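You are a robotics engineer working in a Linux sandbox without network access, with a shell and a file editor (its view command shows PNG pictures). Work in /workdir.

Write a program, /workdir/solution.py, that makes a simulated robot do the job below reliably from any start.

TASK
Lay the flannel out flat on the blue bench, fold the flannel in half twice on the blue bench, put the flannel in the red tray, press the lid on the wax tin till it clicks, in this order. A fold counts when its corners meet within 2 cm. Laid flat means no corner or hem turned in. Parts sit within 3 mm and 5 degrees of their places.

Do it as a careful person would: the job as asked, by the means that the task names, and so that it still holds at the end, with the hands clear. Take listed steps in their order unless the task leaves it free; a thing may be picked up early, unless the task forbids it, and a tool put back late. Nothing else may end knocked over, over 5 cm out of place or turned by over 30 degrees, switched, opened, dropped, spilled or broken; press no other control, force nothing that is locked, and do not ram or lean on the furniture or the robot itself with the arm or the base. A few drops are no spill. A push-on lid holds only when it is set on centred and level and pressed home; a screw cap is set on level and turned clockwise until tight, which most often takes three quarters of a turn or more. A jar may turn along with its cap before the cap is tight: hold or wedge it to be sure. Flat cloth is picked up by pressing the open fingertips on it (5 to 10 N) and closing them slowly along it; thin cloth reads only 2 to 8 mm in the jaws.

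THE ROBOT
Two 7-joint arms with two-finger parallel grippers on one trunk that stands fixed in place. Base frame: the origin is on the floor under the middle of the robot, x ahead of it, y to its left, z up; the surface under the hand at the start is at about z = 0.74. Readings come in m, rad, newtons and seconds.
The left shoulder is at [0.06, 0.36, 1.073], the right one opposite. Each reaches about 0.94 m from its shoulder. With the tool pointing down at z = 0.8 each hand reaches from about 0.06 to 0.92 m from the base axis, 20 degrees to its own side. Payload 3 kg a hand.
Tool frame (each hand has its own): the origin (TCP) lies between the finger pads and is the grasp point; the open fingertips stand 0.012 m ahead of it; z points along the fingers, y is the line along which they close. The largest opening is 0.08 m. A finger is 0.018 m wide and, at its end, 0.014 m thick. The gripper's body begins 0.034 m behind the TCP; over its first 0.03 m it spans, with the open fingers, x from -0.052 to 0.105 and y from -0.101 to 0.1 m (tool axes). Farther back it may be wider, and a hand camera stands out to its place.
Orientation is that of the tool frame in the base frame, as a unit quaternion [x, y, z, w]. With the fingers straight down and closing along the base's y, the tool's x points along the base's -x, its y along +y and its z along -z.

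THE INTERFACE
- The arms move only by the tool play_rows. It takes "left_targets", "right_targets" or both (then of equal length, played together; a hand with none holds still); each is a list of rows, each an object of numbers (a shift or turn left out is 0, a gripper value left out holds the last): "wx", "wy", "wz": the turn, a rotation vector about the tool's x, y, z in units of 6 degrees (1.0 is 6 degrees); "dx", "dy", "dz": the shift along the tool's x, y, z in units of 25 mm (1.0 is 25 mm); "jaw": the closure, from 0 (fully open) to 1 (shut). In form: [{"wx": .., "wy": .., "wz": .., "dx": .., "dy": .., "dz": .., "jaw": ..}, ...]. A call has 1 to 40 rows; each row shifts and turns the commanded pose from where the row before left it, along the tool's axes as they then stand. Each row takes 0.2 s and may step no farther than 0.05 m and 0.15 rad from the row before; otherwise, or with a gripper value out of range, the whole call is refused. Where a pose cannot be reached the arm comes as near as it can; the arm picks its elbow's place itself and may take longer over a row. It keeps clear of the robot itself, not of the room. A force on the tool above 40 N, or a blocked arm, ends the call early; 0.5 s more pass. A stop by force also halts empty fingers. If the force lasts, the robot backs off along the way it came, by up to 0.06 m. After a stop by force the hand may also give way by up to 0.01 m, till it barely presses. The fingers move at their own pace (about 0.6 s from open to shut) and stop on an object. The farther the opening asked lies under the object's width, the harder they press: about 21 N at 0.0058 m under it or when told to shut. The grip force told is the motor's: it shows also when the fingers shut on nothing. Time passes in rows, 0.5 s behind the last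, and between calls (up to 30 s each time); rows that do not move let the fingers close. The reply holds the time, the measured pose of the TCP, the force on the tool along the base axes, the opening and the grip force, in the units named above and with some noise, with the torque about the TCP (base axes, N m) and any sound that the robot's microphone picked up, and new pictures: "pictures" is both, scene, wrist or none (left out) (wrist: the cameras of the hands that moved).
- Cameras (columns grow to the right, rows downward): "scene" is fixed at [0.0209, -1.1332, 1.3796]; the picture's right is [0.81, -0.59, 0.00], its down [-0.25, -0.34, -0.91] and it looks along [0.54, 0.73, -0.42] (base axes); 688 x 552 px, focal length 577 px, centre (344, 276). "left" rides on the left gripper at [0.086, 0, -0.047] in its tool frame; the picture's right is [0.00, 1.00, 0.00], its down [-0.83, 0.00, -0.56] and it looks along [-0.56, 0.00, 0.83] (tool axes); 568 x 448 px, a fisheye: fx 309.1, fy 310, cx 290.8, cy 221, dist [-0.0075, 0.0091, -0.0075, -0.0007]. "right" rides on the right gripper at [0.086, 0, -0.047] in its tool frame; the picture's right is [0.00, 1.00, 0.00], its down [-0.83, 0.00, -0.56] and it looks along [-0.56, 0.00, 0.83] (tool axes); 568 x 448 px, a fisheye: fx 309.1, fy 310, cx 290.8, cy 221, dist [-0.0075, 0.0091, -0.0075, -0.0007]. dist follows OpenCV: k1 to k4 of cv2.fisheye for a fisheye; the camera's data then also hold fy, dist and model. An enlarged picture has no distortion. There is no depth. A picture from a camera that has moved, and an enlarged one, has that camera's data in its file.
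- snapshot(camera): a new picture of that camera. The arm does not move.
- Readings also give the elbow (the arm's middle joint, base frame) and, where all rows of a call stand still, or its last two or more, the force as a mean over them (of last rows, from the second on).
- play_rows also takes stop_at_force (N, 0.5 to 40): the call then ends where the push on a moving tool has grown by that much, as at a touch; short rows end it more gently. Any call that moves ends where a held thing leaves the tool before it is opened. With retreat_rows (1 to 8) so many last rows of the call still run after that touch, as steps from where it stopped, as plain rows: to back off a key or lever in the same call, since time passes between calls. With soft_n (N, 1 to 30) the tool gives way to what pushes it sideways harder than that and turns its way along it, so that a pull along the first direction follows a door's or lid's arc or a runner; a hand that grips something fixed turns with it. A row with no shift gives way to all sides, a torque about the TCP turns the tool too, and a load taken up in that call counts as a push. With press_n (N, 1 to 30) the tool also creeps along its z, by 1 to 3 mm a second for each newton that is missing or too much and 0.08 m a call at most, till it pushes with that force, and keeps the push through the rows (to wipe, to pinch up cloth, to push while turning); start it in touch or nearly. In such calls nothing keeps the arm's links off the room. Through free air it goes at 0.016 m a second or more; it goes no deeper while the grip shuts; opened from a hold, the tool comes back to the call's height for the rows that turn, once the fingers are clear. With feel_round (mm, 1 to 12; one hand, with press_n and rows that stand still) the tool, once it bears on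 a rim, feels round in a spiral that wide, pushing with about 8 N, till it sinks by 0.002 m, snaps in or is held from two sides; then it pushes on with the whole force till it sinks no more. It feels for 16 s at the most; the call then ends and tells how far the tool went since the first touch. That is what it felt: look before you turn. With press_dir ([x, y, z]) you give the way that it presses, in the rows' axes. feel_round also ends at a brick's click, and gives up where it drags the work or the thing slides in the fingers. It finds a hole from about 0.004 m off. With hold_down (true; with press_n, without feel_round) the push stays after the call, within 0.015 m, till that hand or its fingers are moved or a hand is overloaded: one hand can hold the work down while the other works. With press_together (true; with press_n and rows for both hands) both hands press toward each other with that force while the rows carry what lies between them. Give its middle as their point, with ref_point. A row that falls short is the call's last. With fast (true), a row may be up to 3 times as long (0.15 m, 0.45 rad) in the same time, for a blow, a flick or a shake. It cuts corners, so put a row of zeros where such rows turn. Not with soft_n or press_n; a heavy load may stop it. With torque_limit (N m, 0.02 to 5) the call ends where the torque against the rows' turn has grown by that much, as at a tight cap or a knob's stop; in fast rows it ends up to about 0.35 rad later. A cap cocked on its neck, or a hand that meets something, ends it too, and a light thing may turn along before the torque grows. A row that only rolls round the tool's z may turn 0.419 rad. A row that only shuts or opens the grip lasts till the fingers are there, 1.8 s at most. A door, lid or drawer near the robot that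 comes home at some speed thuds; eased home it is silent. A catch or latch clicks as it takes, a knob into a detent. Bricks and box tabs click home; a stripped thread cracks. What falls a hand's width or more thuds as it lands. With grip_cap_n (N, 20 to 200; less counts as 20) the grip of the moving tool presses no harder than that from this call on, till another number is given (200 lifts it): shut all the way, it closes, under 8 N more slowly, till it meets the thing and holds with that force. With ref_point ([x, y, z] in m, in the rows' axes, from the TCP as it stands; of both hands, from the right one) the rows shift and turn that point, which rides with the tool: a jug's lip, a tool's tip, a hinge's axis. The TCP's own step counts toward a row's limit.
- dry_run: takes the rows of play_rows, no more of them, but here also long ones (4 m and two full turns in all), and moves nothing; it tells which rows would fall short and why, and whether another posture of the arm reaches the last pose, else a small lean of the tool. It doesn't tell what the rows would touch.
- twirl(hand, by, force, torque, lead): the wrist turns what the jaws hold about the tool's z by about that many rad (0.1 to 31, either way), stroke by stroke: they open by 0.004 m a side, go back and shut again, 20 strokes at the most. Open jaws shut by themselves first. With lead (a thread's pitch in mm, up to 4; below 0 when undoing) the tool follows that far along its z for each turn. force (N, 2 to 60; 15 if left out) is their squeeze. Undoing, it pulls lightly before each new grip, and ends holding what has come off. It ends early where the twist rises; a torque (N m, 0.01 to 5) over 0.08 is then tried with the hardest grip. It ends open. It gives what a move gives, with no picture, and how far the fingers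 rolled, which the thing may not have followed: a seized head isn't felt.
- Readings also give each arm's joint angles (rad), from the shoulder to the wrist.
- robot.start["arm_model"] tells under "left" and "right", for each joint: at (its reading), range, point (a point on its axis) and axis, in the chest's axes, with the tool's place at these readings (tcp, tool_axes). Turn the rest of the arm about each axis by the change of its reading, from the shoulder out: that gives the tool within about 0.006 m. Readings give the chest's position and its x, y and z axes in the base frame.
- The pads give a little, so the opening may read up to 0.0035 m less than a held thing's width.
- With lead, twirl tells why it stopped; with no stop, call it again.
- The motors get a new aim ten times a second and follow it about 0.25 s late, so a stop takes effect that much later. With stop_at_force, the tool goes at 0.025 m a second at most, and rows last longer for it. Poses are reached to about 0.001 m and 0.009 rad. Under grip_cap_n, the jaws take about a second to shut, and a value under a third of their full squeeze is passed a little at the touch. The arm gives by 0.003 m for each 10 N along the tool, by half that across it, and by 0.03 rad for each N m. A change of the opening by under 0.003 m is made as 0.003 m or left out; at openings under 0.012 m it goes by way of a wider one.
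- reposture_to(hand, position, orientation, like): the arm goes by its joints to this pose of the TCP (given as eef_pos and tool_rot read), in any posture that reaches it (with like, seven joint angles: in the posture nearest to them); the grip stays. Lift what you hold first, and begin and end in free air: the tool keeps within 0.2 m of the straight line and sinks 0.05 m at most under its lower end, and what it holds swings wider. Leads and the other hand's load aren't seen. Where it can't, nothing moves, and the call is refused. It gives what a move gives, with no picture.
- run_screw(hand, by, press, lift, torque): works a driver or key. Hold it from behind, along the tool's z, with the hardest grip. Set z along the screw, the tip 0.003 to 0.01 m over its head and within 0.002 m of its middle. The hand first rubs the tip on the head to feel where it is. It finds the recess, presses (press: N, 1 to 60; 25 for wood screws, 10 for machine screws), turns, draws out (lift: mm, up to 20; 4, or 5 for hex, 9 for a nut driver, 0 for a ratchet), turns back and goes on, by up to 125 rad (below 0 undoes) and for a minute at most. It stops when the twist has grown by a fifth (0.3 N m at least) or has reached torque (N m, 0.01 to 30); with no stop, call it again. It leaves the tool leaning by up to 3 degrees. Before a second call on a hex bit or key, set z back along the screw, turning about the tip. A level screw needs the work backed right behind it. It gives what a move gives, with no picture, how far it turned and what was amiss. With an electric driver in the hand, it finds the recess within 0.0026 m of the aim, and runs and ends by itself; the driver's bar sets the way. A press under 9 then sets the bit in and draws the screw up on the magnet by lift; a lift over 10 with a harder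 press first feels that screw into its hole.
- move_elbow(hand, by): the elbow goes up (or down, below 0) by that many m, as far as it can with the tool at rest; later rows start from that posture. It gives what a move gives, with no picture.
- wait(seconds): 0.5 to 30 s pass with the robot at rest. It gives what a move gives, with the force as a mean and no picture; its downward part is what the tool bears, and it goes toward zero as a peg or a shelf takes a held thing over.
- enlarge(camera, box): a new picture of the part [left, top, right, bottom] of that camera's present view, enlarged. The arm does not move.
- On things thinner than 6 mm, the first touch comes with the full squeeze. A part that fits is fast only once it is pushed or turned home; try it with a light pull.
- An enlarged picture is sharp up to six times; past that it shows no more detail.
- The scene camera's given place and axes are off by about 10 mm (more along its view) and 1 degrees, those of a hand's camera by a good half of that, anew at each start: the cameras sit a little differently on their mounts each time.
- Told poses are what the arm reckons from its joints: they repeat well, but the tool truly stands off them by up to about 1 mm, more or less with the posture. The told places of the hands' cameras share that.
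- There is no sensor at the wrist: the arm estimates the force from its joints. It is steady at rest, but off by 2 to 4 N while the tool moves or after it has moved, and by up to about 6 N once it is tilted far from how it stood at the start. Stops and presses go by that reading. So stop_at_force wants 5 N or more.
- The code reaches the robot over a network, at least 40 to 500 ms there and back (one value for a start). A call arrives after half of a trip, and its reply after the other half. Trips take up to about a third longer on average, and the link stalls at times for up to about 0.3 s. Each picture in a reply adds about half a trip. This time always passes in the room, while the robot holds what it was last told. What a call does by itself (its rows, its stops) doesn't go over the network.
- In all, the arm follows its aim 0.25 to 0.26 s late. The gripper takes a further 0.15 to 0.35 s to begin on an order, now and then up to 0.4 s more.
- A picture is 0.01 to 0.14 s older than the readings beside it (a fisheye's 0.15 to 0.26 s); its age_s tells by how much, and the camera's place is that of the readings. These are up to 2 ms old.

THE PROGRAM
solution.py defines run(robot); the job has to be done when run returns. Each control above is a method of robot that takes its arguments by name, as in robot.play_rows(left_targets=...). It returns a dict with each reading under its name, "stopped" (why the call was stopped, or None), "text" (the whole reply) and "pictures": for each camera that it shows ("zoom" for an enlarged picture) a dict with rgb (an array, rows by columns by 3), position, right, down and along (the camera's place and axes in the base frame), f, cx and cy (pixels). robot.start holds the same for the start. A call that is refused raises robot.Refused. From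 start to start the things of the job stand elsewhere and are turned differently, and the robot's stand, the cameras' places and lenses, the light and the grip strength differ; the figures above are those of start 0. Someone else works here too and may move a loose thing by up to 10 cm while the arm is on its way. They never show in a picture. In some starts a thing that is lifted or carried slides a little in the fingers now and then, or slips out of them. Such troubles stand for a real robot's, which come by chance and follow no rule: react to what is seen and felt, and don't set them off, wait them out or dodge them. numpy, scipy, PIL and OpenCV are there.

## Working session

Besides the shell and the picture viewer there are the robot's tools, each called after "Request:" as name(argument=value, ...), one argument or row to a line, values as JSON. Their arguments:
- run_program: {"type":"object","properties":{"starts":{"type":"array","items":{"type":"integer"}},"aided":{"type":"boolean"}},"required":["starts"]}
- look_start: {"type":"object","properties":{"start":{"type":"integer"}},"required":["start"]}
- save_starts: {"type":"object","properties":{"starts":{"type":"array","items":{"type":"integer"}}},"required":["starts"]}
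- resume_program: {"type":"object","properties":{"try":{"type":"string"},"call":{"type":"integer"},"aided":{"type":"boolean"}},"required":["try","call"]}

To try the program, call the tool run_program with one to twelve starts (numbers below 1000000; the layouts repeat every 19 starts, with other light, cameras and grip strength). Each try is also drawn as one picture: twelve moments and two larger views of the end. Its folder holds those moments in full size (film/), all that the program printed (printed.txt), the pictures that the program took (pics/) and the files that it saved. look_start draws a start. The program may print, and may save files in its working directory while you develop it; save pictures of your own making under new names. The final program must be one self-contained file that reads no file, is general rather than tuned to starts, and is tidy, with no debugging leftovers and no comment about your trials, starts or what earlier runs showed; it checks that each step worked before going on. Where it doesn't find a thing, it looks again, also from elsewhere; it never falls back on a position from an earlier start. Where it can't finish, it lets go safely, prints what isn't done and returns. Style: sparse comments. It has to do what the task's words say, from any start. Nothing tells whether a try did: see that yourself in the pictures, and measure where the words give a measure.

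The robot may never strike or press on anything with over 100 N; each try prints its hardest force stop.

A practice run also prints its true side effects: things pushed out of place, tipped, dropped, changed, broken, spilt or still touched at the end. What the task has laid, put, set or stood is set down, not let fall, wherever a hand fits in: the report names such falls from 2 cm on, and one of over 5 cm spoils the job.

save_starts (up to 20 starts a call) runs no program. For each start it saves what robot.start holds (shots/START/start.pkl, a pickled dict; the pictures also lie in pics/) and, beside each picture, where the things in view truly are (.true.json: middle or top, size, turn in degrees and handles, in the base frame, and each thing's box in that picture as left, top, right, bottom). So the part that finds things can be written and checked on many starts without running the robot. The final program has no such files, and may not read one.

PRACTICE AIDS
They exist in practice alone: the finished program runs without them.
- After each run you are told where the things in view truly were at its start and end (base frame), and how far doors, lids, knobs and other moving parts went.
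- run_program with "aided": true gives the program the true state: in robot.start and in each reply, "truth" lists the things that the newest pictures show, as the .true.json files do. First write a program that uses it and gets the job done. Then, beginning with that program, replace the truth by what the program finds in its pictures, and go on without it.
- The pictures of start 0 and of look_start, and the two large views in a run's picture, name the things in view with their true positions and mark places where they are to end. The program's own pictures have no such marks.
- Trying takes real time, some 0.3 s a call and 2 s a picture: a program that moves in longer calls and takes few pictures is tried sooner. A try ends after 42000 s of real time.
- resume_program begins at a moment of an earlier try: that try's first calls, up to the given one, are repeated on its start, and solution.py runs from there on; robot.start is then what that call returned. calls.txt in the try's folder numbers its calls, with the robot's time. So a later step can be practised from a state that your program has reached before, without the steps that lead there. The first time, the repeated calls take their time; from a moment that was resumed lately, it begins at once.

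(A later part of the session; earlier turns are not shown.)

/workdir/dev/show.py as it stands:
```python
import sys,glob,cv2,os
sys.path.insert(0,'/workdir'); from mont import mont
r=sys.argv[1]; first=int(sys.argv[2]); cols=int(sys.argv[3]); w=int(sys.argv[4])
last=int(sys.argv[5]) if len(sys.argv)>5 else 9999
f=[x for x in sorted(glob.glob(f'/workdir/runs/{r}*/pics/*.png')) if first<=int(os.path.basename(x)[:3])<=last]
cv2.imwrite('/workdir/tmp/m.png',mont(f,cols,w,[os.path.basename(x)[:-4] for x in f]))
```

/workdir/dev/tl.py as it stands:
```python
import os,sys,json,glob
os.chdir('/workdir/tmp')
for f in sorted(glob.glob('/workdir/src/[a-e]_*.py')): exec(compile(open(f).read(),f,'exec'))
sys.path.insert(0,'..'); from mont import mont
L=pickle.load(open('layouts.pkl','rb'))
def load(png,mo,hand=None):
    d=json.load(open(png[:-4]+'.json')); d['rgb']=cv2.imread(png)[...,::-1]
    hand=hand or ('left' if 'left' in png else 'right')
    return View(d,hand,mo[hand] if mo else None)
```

```bash
cd /workdir; python3 - <<'E'
import pickle
L=pickle.load(open('/workdir/tmp/layouts.pkl','rb'))
for k,l in L.items(): print(k,l)
E
cat dev/t7.py; python3 dev/show.py 006 54 4 440; grep -n TRUE runs/006_start3/log.txt | tail -8; tail -5 runs/006_start3/log.txt | cut -c1-300
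```

```text
0 {'flannel': {'name': 'flannel', 'centre': [0.463, -0.04, 0.761], 'corners': [[0.338, -0.085, 0.747], [0.484, -0.158, 0.741], [0.534, 0.001, 0.756], [0.372, 0.055, 0.774]], 'top_z': 0.807, 'own_corners': [[0.476, -0.032, 0.741], [0.558, -0.106, 0.741], [0.484, -0.158, 0.741], [0.381, 0.051, 0.742]], 'lies_open': 0.31, 'box': [56, -79, 236, 112]}, 'blue bench': {'name': 'blue bench', 'top': [0.597, -0.15, 0.74], 'size': [1.18, 0.675], 'yaw': -90.0}, 'red tray': {'name': 'red tray', 'top': [0.45, 0.28, 0.744], 'size': [0.245, 0.245, 0.03], 'yaw': -90.0, 'centre': [0.45, 0.28, 0.755], 'tilt': 0, 'foot_top_z': [0.74, 0.77], 'box': [309, -96, 565, 135]}, 'wax tin': {'name': 'wax tin', 'centre': [0.358, -0.33, 0.753], 'size': [0.052, 0.052, 0.027], 'yaw': -133.0, 'tilt': 0, 'foot_top_z': [0.74, 0.767], 'box': [-24, -24, 34, 47]}, 'wax tin lid': {'name': 'wax tin lid', 'centre': [0.617, -0.331, 0.746], 'size': [0.056, 0.056, 0.012], 'yaw': -179.0, 'tilt': 0, 'foot_top_z': [0.74, 0.752], 'box': [15, 134, 45, 172]}}
1 {'flannel': {'name': 'flannel', 'centre': [0.579, -0.124, 0.76], 'corners': [[0.45, -0.126, 0.751], [0.626, -0.227, 0.741], [0.658, -0.112, 0.751], [0.504, 0.028, 0.741]], 'top_z': 0.801, 'own_corners': [[0.592, -0.132, 0.741], [0.626, -0.227, 0.741], [0.56, -0.239, 0.741], [0.504, 0.028, 0.741]], 'lies_open': 0.33, 'box': [5, 11, 169, 204]}, 'blue bench': {'name': 'blue bench', 'top': [0.698, -0.2, 0.74], 'size': [1.18, 0.675], 'yaw': -90.0}, 'red tray': {'name': 'red tray', 'top': [0.55, 0.23, 0.744], 'size': [0.245, 0.245, 0.03], 'yaw': -90.0, 'centre': [0.55, 0.23, 0.755], 'tilt': 0, 'foot_top_z': [0.74, 0.77], 'box': [201, -17, 494, 210]}, 'wax tin': {'name': 'wax tin', 'centre': [0.432, -0.412, 0.753], 'size': [0.052, 0.052, 0.027], 'yaw': 103.0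, 'tilt': 0, 'foot_top_z': [0.74, 0.767], 'box': [224, 40, 288, 101]}, 'wax tin lid': {'name': 'wax tin lid', 'centre': [0.542, -0.353, 0.746], 'size': [0.056, 0.056, 0.012], 'yaw': -97.0, 'tilt': 0, 'foot_top_z': [0.74, 0.752], 'box': [-37, 112, -7, 156]}}
2 {'flannel': {'name': 'flannel', 'centre': [0.48, -0.119, 0.761], 'corners': [[0.334, -0.099, 0.741], [0.463, -0.233, 0.742], [0.604, -0.145, 0.741], [0.515, -0.043, 0.751]], 'top_z': 0.804, 'own_corners': [[0.504, -0.107, 0.741], [0.604, -0.145, 0.741], [0.503, -0.225, 0.741], [0.367, -0.09, 0.741]], 'lies_open': 0.3, 'box': [10, -83, 198, 141]}, 'blue bench': {'name': 'blue bench', 'top': [0.648, -0.2, 0.74], 'size': [1.18, 0.675], 'yaw': -90.0}, 'red tray': {'name': 'red tray', 'top': [0.5, 0.23, 0.744], 'size': [0.245, 0.245, 0.03], 'yaw': -90.0, 'centre': [0.5, 0.23, 0.755], 'tilt': 0, 'foot_top_z': [0.74, 0.77], 'box': [276, -70, 530, 151]}, 'wax tin': {'name': 'wax tin', 'centre': [0.388, -0.311, 0.753], 'size': [0.052, 0.052, 0.027], 'yaw': 172.0, 'tilt': 0, 'foot_top_z': [0.74, 0.767], 'box': [-14, -21, 45, 47]}, 'wax tin lid': {'name': 'wax tin lid', 'centre': [0.512, -0.31, 0.746], 'size': [0.056, 0.056, 0.012], 'yaw': -14.0, 'tilt': 0, 'foot_top_z': [0.74, 0.752], 'box': [7, 58, 45, 106]}}
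3 {'flannel': {'name': 'flannel', 'centre': [0.6, -0.114, 0.759], 'corners': [[0.496, -0.071, 0.741], [0.561, -0.223, 0.753], [0.656, -0.209, 0.741], [0.615, -0.028, 0.758]], 'top_z': 0.798, 'own_corners': [[0.605, -0.126, 0.743], [0.656, -0.209, 0.741], [0.565, -0.215, 0.741], [0.559, -0.031, 0.741]], 'lies_open': 0.27, 'box': [78, 129, 222, 278]}, 'blue bench': {'name': 'blue bench', 'top': [0.748, -0.25, 0.74], 'size': [1.18, 0.675], 'yaw': -90.0}, 'red tray': {'name': 'red tray', 'top': [0.6, 0.18, 0.744], 'size': [0.245, 0.245, 0.03], 'yaw': -90.0, 'centre': [0.6, 0.18, 0.755], 'tilt': 0, 'foot_top_z': [0.74, 0.77], 'box': [284, 115, 506, 301]}, 'wax tin': {'name': 'wax tin', 'centre': [0.599, -0.466, 0.753], 'size': [0.052, 0.052, 0.027], 'yaw': -139.0, 'tilt': 0, 'foot_top_z': [0.74, 0.767], 'box': [-18, 205, 8, 238]}, 'wax tin lid': {'name': 'wax tin lid', 'centre': [0.77, -0.459, 0.746], 'size': [0.056, 0.056, 0.012], 'yaw': 63.0, 'tilt': 0, 'foot_top_z': [0.74, 0.752], 'box': [25, 276, 50, 302]}}
4 {'flannel': {'name': 'flannel', 'centre': [0.476, -0.074, 0.761], 'corners': [[0.361, -0.032, 0.754], [0.527, -0.182, 0.756], [0.554, -0.107, 0.744], [0.43, 0.077, 0.741]], 'top_z': 0.803, 'own_corners': [[0.494, -0.081, 0.741], [0.528, -0.174, 0.741], [0.436, -0.155, 0.741], [0.43, 0.077, 0.741]], 'lies_open': 0.29, 'box': [5, -103, 232, 108]}, 'blue bench': {'name': 'blue bench', 'top': [0.598, -0.2, 0.74], 'size': [1.18, 0.675], 'yaw': -90.0}, 'red tray': {'name': 'red tray', 'top': [0.45, 0.23, 0.744], 'size': [0.245, 0.245, 0.03], 'yaw': -90.0, 'centre': [0.45, 0.23, 0.755], 'tilt': 0, 'foot_top_z': [0.74, 0.77], 'box': [205, -124, 559, 115]}, 'wax tin': {'name': 'wax tin', 'centre': [0.423, -0.297, 0.753], 'size': [0.052, 0.052, 0.027], 'yaw': 60.0, 'tilt': 0,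 'foot_top_z': [0.74, 0.767], 'box': [-30, -2, 17, 62]}, 'wax tin lid': {'name': 'wax tin lid', 'centre': [0.408, -0.439, 0.746], 'size': [0.056, 0.056, 0.012], 'yaw': 87.0, 'tilt': 0, 'foot_top_z': [0.74, 0.752], 'box': [228, 3, 289, 60]}}
5 {'flannel': {'name': 'flannel', 'centre': [0.495, -0.135, 0.761], 'corners': [[0.376, -0.124, 0.741], [0.45, -0.241, 0.747], [0.573, -0.15, 0.748], [0.453, -0.002, 0.741]], 'top_z': 0.802, 'own_corners': [[0.512, -0.131, 0.741], [0.562, -0.225, 0.741], [0.474, -0.222, 0.741], [0.453, -0.002, 0.741]], 'lies_open': 0.3, 'box': [5, -82, 209, 113]}, 'blue bench': {'name': 'blue bench', 'top': [0.648, -0.2, 0.74], 'size': [1.18, 0.675], 'yaw': -90.0}, 'red tray': {'name': 'red tray', 'top': [0.5, 0.23, 0.744], 'size': [0.245, 0.245, 0.03], 'yaw': -90.0, 'centre': [0.5, 0.23, 0.755], 'tilt': 0, 'foot_top_z': [0.74, 0.77], 'box': [284, -96, 556, 143]}, 'wax tin': {'name': 'wax tin', 'centre': [0.737, -0.397, 0.753], 'size': [0.052, 0.052, 0.027], 'yaw': -123.0, 'tilt': 0, 'foot_top_z': [0.74, 0.767], 'box': [3, 184, 30, 217]}, 'wax tin lid': {'name': 'wax tin lid', 'centre': [0.394, -0.346, 0.746], 'size': [0.056, 0.056, 0.012], 'yaw': -158.0, 'tilt': 0, 'foot_top_z': [0.74, 0.752], 'box': [-21, -22, 24, 38]}}
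6 {'flannel': {'name': 'flannel', 'centre': [0.628, -0.106, 0.76], 'corners': [[0.501, -0.133, 0.747], [0.734, -0.163, 0.741], [0.7, -0.066, 0.747], [0.507, -0.005, 0.741]], 'top_z': 0.8, 'own_corners': [[0.645, -0.104, 0.741], [0.734, -0.163, 0.741], [0.63, -0.21, 0.741], [0.507, -0.005, 0.741]], 'lies_open': 0.31, 'box': [9, -12, 150, 192]}, 'blue bench': {'name': 'blue bench', 'top': [0.698, -0.2, 0.74], 'size': [1.18, 0.675], 'yaw': -90.0}, 'red tray': {'name': 'red tray', 'top': [0.55, 0.23, 0.744], 'size': [0.245, 0.245, 0.03], 'yaw': -90.0, 'centre': [0.55, 0.23, 0.755], 'tilt': 0, 'foot_top_z': [0.74, 0.77], 'box': [198, -87, 530, 160]}, 'wax tin': {'name': 'wax tin', 'centre': [0.466, -0.47, 0.753], 'size': [0.052, 0.052, 0.027], 'yaw': -142.0, 'tilt': 0, 'foot_top_z': [0.74, 0.767], 'box': [112, 128, 169, 188]}, 'wax tin lid': {'name': 'wax tin lid', 'centre': [0.48, -0.277, 0.746], 'size': [0.056, 0.056, 0.012], 'yaw': -146.0, 'tilt': 0, 'foot_top_z': [0.74, 0.752], 'box': [-33, 9, 17, 77]}}
7 {'flannel': {'name': 'flannel', 'centre': [0.502, -0.189, 0.758], 'corners': [[0.415, -0.116, 0.741], [0.405, -0.24, 0.759], [0.604, -0.251, 0.743], [0.56, -0.144, 0.746]], 'top_z': 0.794, 'own_corners': [[0.524, -0.193, 0.741], [0.604, -0.251, 0.743], [0.512, -0.291, 0.741], [0.416, -0.132, 0.741]], 'lies_open': 0.27, 'box': [37, 49, 164, 215]}, 'blue bench': {'name': 'blue bench', 'top': [0.648, -0.2, 0.74], 'size': [1.18, 0.675], 'yaw': -90.0}, 'red tray': {'name': 'red tray', 'top': [0.5, 0.23, 0.744], 'size': [0.245, 0.245, 0.03], 'yaw': -90.0, 'centre': [0.5, 0.23, 0.755], 'tilt': 0, 'foot_top_z': [0.74, 0.77], 'box': [331, 15, 567, 237]}, 'wax tin': {'name': 'wax tin', 'centre': [0.474, -0.463, 0.753], 'size': [0.052, 0.052, 0.027], 'yaw': -138.0, 'tilt': 0, 'foot_top_z':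 [0.74, 0.767], 'box': [-33, 128, 0, 171]}, 'wax tin lid': {'name': 'wax tin lid', 'centre': [0.661, -0.418, 0.746], 'size': [0.056, 0.056, 0.012], 'yaw': -74.0, 'tilt': 0, 'foot_top_z': [0.74, 0.752], 'box': [23, 225, 48, 254]}}
8 {'flannel': {'name': 'flannel', 'centre': [0.601, -0.099, 0.759], 'corners': [[0.492, -0.024, 0.756], [0.557, -0.208, 0.751], [0.675, -0.198, 0.741], [0.619, -0.017, 0.752]], 'top_z': 0.803, 'own_corners': [[0.611, -0.103, 0.741], [0.675, -0.198, 0.741], [0.549, -0.193, 0.741], [0.548, -0.012, 0.742]], 'lies_open': 0.3, 'box': [48, 13, 211, 184]}, 'blue bench': {'name': 'blue bench', 'top': [0.698, -0.2, 0.74], 'size': [1.18, 0.675], 'yaw': -90.0}, 'red tray': {'name': 'red tray', 'top': [0.55, 0.23, 0.744], 'size': [0.245, 0.245, 0.03], 'yaw': -90.0, 'centre': [0.55, 0.23, 0.755], 'tilt': 0, 'foot_top_z': [0.74, 0.77], 'box': [262, -38, 517, 181]}, 'wax tin': {'name': 'wax tin', 'centre': [0.444, -0.372, 0.753], 'size': [0.052, 0.052, 0.027], 'yaw': 120.0, 'tilt': 0, 'foot_top_z': [0.74, 0.767], 'box': [-36, 30, 10, 90]}, 'wax tin lid': {'name': 'wax tin lid', 'centre': [0.584, -0.392, 0.746], 'size': [0.056, 0.056, 0.012], 'yaw': 40.0, 'tilt': 0, 'foot_top_z': [0.74, 0.752], 'box': [-16, 116, 12, 157]}}
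9 {'flannel': {'name': 'flannel', 'centre': [0.549, -0.141, 0.76], 'corners': [[0.451, -0.08, 0.741], [0.499, -0.248, 0.756], [0.617, -0.228, 0.741], [0.523, -0.041, 0.756]], 'top_z': 0.798, 'own_corners': [[0.562, -0.15, 0.741], [0.617, -0.228, 0.741], [0.508, -0.247, 0.741], [0.524, -0.048, 0.741]], 'lies_open': 0.26, 'box': [14, -5, 170, 173]}, 'blue bench': {'name': 'blue bench', 'top': [0.698, -0.2, 0.74], 'size': [1.18, 0.675], 'yaw': -90.0}, 'red tray': {'name': 'red tray', 'top': [0.55, 0.23, 0.744], 'size': [0.245, 0.245, 0.03], 'yaw': -90.0, 'centre': [0.55, 0.23, 0.755], 'tilt': 0, 'foot_top_z': [0.74, 0.77], 'box': [278, -28, 535, 201]}, 'wax tin': {'name': 'wax tin', 'centre': [0.66, -0.537, 0.753], 'size': [0.052, 0.052, 0.027], 'yaw': -9.0, 'tilt': 0, 'foot_top_z': [0.74, 0.767], 'box': [-40, 179, -17, 211]}, 'wax tin lid': {'name': 'wax tin lid', 'centre': [0.49, -0.338, 0.746], 'size': [0.056, 0.056, 0.012], 'yaw': 177.0, 'tilt': 0, 'foot_top_z': [0.74, 0.752], 'box': [-20, 66, 18, 118]}}
10 {'flannel': {'name': 'flannel', 'centre': [0.509, -0.075, 0.758], 'corners': [[0.381, -0.096, 0.758], [0.531, -0.194, 0.741], [0.589, -0.044, 0.764], [0.388, 0.031, 0.741]], 'top_z': 0.799, 'own_corners': [[0.52, -0.079, 0.741], [0.603, -0.141, 0.741], [0.531, -0.194, 0.741], [0.388, 0.031, 0.741]], 'lies_open': 0.32, 'box': [67, 10, 245, 228]}, 'blue bench': {'name': 'blue bench', 'top': [0.698, -0.2, 0.74], 'size': [1.18, 0.675], 'yaw': -90.0}, 'red tray': {'name': 'red tray', 'top': [0.55, 0.23, 0.744], 'size': [0.245, 0.245, 0.03], 'yaw': -90.0, 'centre': [0.55, 0.23, 0.755], 'tilt': 0, 'foot_top_z': [0.74, 0.77], 'box': [308, 65, 543, 277]}, 'wax tin': {'name': 'wax tin', 'centre': [0.478, -0.474, 0.753], 'size': [0.052, 0.052, 0.027], 'yaw': 95.0, 'tilt': 0, 'foot_top_z':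 [0.74, 0.767], 'box': [-51, 132, -21, 175]}, 'wax tin lid': {'name': 'wax tin lid', 'centre': [0.632, -0.371, 0.746], 'size': [0.056, 0.056, 0.012], 'yaw': -74.0, 'tilt': 0, 'foot_top_z': [0.74, 0.752], 'box': [12, 213, 39, 244]}}
11 {'flannel': {'name': 'flannel', 'centre': [0.503, -0.132, 0.761], 'corners': [[0.383, -0.124, 0.753], [0.501, -0.251, 0.741], [0.59, -0.206, 0.741], [0.427, -0.013, 0.764]], 'top_z': 0.803, 'own_corners': [[0.528, -0.137, 0.741], [0.59, -0.206, 0.741], [0.501, -0.251, 0.741], [0.434, -0.018, 0.741]], 'lies_open': 0.3, 'box': [-12, -94, 171, 117]}, 'blue bench': {'name': 'blue bench', 'top': [0.698, -0.2, 0.74], 'size': [1.18, 0.675], 'yaw': -90.0}, 'red tray': {'name': 'red tray', 'top': [0.55, 0.23, 0.744], 'size': [0.245, 0.245, 0.03], 'yaw': -90.0, 'centre': [0.55, 0.23, 0.755], 'tilt': 0, 'foot_top_z': [0.74, 0.77], 'box': [239, -80, 538, 163]}, 'wax tin': {'name': 'wax tin', 'centre': [0.71, -0.318, 0.753], 'size': [0.052, 0.052, 0.027], 'yaw': 97.0, 'tilt': 0, 'foot_top_z': [0.74, 0.767], 'box': [3, 160, 34, 197]}, 'wax tin lid': {'name': 'wax tin lid', 'centre': [0.695, -0.444, 0.746], 'size': [0.056, 0.056, 0.012], 'yaw': -112.0, 'tilt': 0, 'foot_top_z': [0.74, 0.752], 'box': [-27, 156, -4, 190]}}
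12 {'flannel': {'name': 'flannel', 'centre': [0.57, -0.075, 0.76], 'corners': [[0.451, -0.08, 0.747], [0.617, -0.178, 0.741], [0.651, -0.084, 0.746], [0.526, 0.061, 0.756]], 'top_z': 0.8, 'own_corners': [[0.592, -0.073, 0.742], [0.617, -0.178, 0.741], [0.541, -0.155, 0.741], [0.524, 0.058, 0.741]], 'lies_open': 0.3, 'box': [-4, -77, 209, 138]}, 'blue bench': {'name': 'blue bench', 'top': [0.698, -0.2, 0.74], 'size': [1.18, 0.675], 'yaw': -90.0}, 'red tray': {'name': 'red tray', 'top': [0.55, 0.23, 0.744], 'size': [0.245, 0.245, 0.03], 'yaw': -90.0, 'centre': [0.55, 0.23, 0.755], 'tilt': 0, 'foot_top_z': [0.74, 0.77], 'box': [200, -108, 554, 153]}, 'wax tin': {'name': 'wax tin', 'centre': [0.427, -0.401, 0.753], 'size': [0.052, 0.052, 0.027], 'yaw': 91.0, 'tilt': 0, 'foot_top_z': [0.74, 0.767], 'box': [302, -37, 372, 26]}, 'wax tin lid': {'name': 'wax tin lid', 'centre': [0.706, -0.279, 0.746], 'size': [0.056, 0.056, 0.012], 'yaw': 51.0, 'tilt': 0, 'foot_top_z': [0.74, 0.752], 'box': [-1, 143, 30, 184]}}
13 {'flannel': {'name': 'flannel', 'centre': [0.578, -0.204, 0.761], 'corners': [[0.438, -0.132, 0.741], [0.467, -0.271, 0.76], [0.683, -0.254, 0.741], [0.638, -0.143, 0.759]], 'top_z': 0.809, 'own_corners': [[0.602, -0.215, 0.741], [0.683, -0.254, 0.741], [0.61, -0.3, 0.741], [0.438, -0.132, 0.741]], 'lies_open': 0.33, 'box': [45, 74, 171, 255]}, 'blue bench': {'name': 'blue bench', 'top': [0.748, -0.3, 0.74], 'size': [1.18, 0.675], 'yaw': -90.0}, 'red tray': {'name': 'red tray', 'top': [0.6, 0.13, 0.744], 'size': [0.245, 0.245, 0.03], 'yaw': -90.0, 'centre': [0.6, 0.13, 0.755], 'tilt': 0, 'foot_top_z': [0.74, 0.77], 'box': [247, 107, 468, 282]}, 'wax tin': {'name': 'wax tin', 'centre': [0.632, -0.435, 0.753], 'size': [0.052, 0.052, 0.027], 'yaw': 69.0, 'tilt': 0, 'foot_top_z':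 [0.74, 0.767], 'box': [10, 203, 38, 236]}, 'wax tin lid': {'name': 'wax tin lid', 'centre': [0.747, -0.594, 0.746], 'size': [0.056, 0.056, 0.012], 'yaw': -99.0, 'tilt': 0, 'foot_top_z': [0.74, 0.752], 'box': [-2, 248, 17, 271]}}
14 {'flannel': {'name': 'flannel', 'centre': [0.582, -0.121, 0.758], 'corners': [[0.486, -0.062, 0.742], [0.527, -0.216, 0.749], [0.657, -0.208, 0.744], [0.612, -0.051, 0.748]], 'top_z': 0.795, 'own_corners': [[0.61, -0.129, 0.741], [0.657, -0.208, 0.744], [0.556, -0.22, 0.741], [0.519, -0.07, 0.741]], 'lies_open': 0.24, 'box': [106, 161, 217, 276]}, 'blue bench': {'name': 'blue bench', 'top': [0.748, -0.25, 0.74], 'size': [1.18, 0.675], 'yaw': -90.0}, 'red tray': {'name': 'red tray', 'top': [0.6, 0.18, 0.744], 'size': [0.245, 0.245, 0.03], 'yaw': -90.0, 'centre': [0.6, 0.18, 0.755], 'tilt': 0, 'foot_top_z': [0.74, 0.77], 'box': [284, 157, 466, 301]}, 'wax tin': {'name': 'wax tin', 'centre': [0.615, -0.327, 0.753], 'size': [0.052, 0.052, 0.027], 'yaw': 140.0, 'tilt': 0, 'foot_top_z': [0.74, 0.767], 'box': [57, 222, 87, 255]}, 'wax tin lid': {'name': 'wax tin lid', 'centre': [0.532, -0.468, 0.746], 'size': [0.056, 0.056, 0.012], 'yaw': 126.0, 'tilt': 0, 'foot_top_z': [0.74, 0.752], 'box': [-1, 182, 23, 213]}}
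15 {'flannel': {'name': 'flannel', 'centre': [0.553, -0.104, 0.761], 'corners': [[0.437, -0.135, 0.762], [0.639, -0.179, 0.741], [0.626, -0.071, 0.746], [0.449, -0.025, 0.741]], 'top_z': 0.805, 'own_corners': [[0.562, -0.103, 0.741], [0.639, -0.179, 0.741], [0.566, -0.218, 0.741], [0.482, -0.028, 0.741]], 'lies_open': 0.29, 'box': [-46, -91, 145, 148]}, 'blue bench': {'name': 'blue bench', 'top': [0.648, -0.2, 0.74], 'size': [1.18, 0.675], 'yaw': -90.0}, 'red tray': {'name': 'red tray', 'top': [0.5, 0.23, 0.744], 'size': [0.245, 0.245, 0.03], 'yaw': -90.0, 'centre': [0.5, 0.23, 0.755], 'tilt': 0, 'foot_top_z': [0.74, 0.77], 'box': [141, -118, 557, 121]}, 'wax tin': {'name': 'wax tin', 'centre': [0.621, -0.433, 0.753], 'size': [0.052, 0.052, 0.027], 'yaw': 10.0, 'tilt': 0, 'foot_top_z': [0.74, 0.767], 'box': [226, 215, 262, 254]}, 'wax tin lid': {'name': 'wax tin lid', 'centre': [0.437, -0.407, 0.746], 'size': [0.056, 0.056, 0.012], 'yaw': 22.0, 'tilt': 0, 'foot_top_z': [0.74, 0.752], 'box': [230, 83, 278, 131]}}
16 {'flannel': {'name': 'flannel', 'centre': [0.469, -0.176, 0.761], 'corners': [[0.3, -0.119, 0.741], [0.357, -0.253, 0.756], [0.59, -0.204, 0.741], [0.525, -0.114, 0.76]], 'top_z': 0.799, 'own_corners': [[0.48, -0.16, 0.741], [0.59, -0.204, 0.741], [0.498, -0.27, 0.741], [0.3, -0.119, 0.741]], 'lies_open': 0.33, 'box': [67, 23, 201, 225]}, 'blue bench': {'name': 'blue bench', 'top': [0.648, -0.25, 0.74], 'size': [1.18, 0.675], 'yaw': -90.0}, 'red tray': {'name': 'red tray', 'top': [0.5, 0.18, 0.744], 'size': [0.245, 0.245, 0.03], 'yaw': -90.0, 'centre': [0.5, 0.18, 0.755], 'tilt': 0, 'foot_top_z': [0.74, 0.77], 'box': [301, 78, 498, 253]}, 'wax tin': {'name': 'wax tin', 'centre': [0.443, -0.4, 0.753], 'size': [0.052, 0.052, 0.027], 'yaw': 161.0, 'tilt': 0, 'foot_top_z':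 [0.74, 0.767], 'box': [13, 133, 47, 173]}, 'wax tin lid': {'name': 'wax tin lid', 'centre': [0.553, -0.379, 0.746], 'size': [0.056, 0.056, 0.012], 'yaw': -55.0, 'tilt': 0, 'foot_top_z': [0.74, 0.752], 'box': [46, 190, 73, 221]}}
17 {'flannel': {'name': 'flannel', 'centre': [0.447, -0.098, 0.76], 'corners': [[0.332, -0.163, 0.745], [0.549, -0.155, 0.741], [0.539, -0.072, 0.751], [0.312, -0.003, 0.741]], 'top_z': 0.804, 'own_corners': [[0.473, -0.087, 0.741], [0.549, -0.155, 0.741], [0.458, -0.193, 0.741], [0.312, -0.019, 0.741]], 'lies_open': 0.34, 'box': [-2, -77, 168, 145]}, 'blue bench': {'name': 'blue bench', 'top': [0.598, -0.15, 0.74], 'size': [1.18, 0.675], 'yaw': -90.0}, 'red tray': {'name': 'red tray', 'top': [0.45, 0.28, 0.744], 'size': [0.245, 0.245, 0.03], 'yaw': -90.0, 'centre': [0.45, 0.28, 0.755], 'tilt': 0, 'foot_top_z': [0.74, 0.77], 'box': [260, -79, 536, 153]}, 'wax tin': {'name': 'wax tin', 'centre': [0.416, -0.295, 0.753], 'size': [0.052, 0.052, 0.027], 'yaw': 72.0, 'tilt': 0, 'foot_top_z': [0.74, 0.767], 'box': [-26, 37, 20, 94]}, 'wax tin lid': {'name': 'wax tin lid', 'centre': [0.515, -0.375, 0.746], 'size': [0.056, 0.056, 0.012], 'yaw': -102.0, 'tilt': 0, 'foot_top_z': [0.74, 0.752], 'box': [-27, 105, 2, 147]}}
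18 {'flannel': {'name': 'flannel', 'centre': [0.443, -0.053, 0.758], 'corners': [[0.306, -0.059, 0.745], [0.526, -0.131, 0.741], [0.523, -0.022, 0.766], [0.334, 0.065, 0.752]], 'top_z': 0.796, 'own_corners': [[0.453, -0.06, 0.741], [0.526, -0.131, 0.741], [0.448, -0.165, 0.741], [0.34, 0.054, 0.741]], 'lies_open': 0.33, 'box': [-23, -105, 147, 94]}, 'blue bench': {'name': 'blue bench', 'top': [0.598, -0.15, 0.74], 'size': [1.18, 0.675], 'yaw': -90.0}, 'red tray': {'name': 'red tray', 'top': [0.45, 0.28, 0.744], 'size': [0.245, 0.245, 0.03], 'yaw': -90.0, 'centre': [0.45, 0.28, 0.755], 'tilt': 0, 'foot_top_z': [0.74, 0.77], 'box': [135, -117, 479, 74]}, 'wax tin': {'name': 'wax tin', 'centre': [0.374, -0.206, 0.753], 'size': [0.052, 0.052, 0.027], 'yaw': 161.0, 'tilt': 0, 'foot_top_z': [0.74, 0.767], 'box': [-10, -34, 26, 13]}, 'wax tin lid': {'name': 'wax tin lid', 'centre': [0.389, -0.34, 0.746], 'size': [0.056, 0.056, 0.012], 'yaw': 64.0, 'tilt': 0, 'foot_top_z': [0.74, 0.752], 'box': [197, 3, 255, 57]}}
exec(open('/workdir/dev/tl.py').read())
for s in range(19):
    b=Bench(0.74); T=L[s]; b.edge=T['blue bench']['top'][0]-.3375
    b.tray=(np.array(T['red tray']['centre'][:2]),0); b.tin=np.array(T['wax tin']['centre'][:2]); b.lid=np.array(T['wax tin lid']['centre'][:2])
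    b.room=np.minimum.reduce([b.to_tray(b.grid.xy)]+[norm(b.grid.xy-p)-LID_RADIUS for p in (b.tin,b.lid)])
    def log(*a): print(s,*[np.round(x,3) for x in a[1:]])
    t=time.process_time()
    for way in (1,-1): b.site(0.26,CLOTH,CLOTH,0.06,[0,4,-4,8,-8,13,-13,19,-19],[way])
    b.site(0.30,CLOTH/2,CLOTH,0.04,[80,70,60,88,-80,-70,-60],[1,-1],False)
print(time.process_time()-t)
#19 snapshot t=128.5 real=2.4 stop=None l:[0.5804, -0.0396, 1.0797] F[-0.5, -1.2, -0.5] w0.04 g0.1 r:[0.5802, -0.3391, 1.0805] F[-1.2, 1.8, -0.1] w0.04 g0.0
     [[0.753, -0.152, 0.741], [0.746, -0.147, 0.741], [0.433, -0.081, 0.742], [0.485, -0.119, 0.741]] 0.49 0.76
#20 snapshot t=128.5 real=2.4 stop=None l:[0.5804, -0.0396, 1.0797] F[-0.5, -1.2, -0.5] w0.04 g0.1 r:[0.5802, -0.3391, 1.0805] F[-1.2, 1.8, -0.1] w0.04 g0.0
     [[0.753, -0.152, 0.741], [0.746, -0.147, 0.741], [0.433, -0.081, 0.742], [0.485, -0.119, 0.741]] 0.49 0.76
FOLD1 20
```

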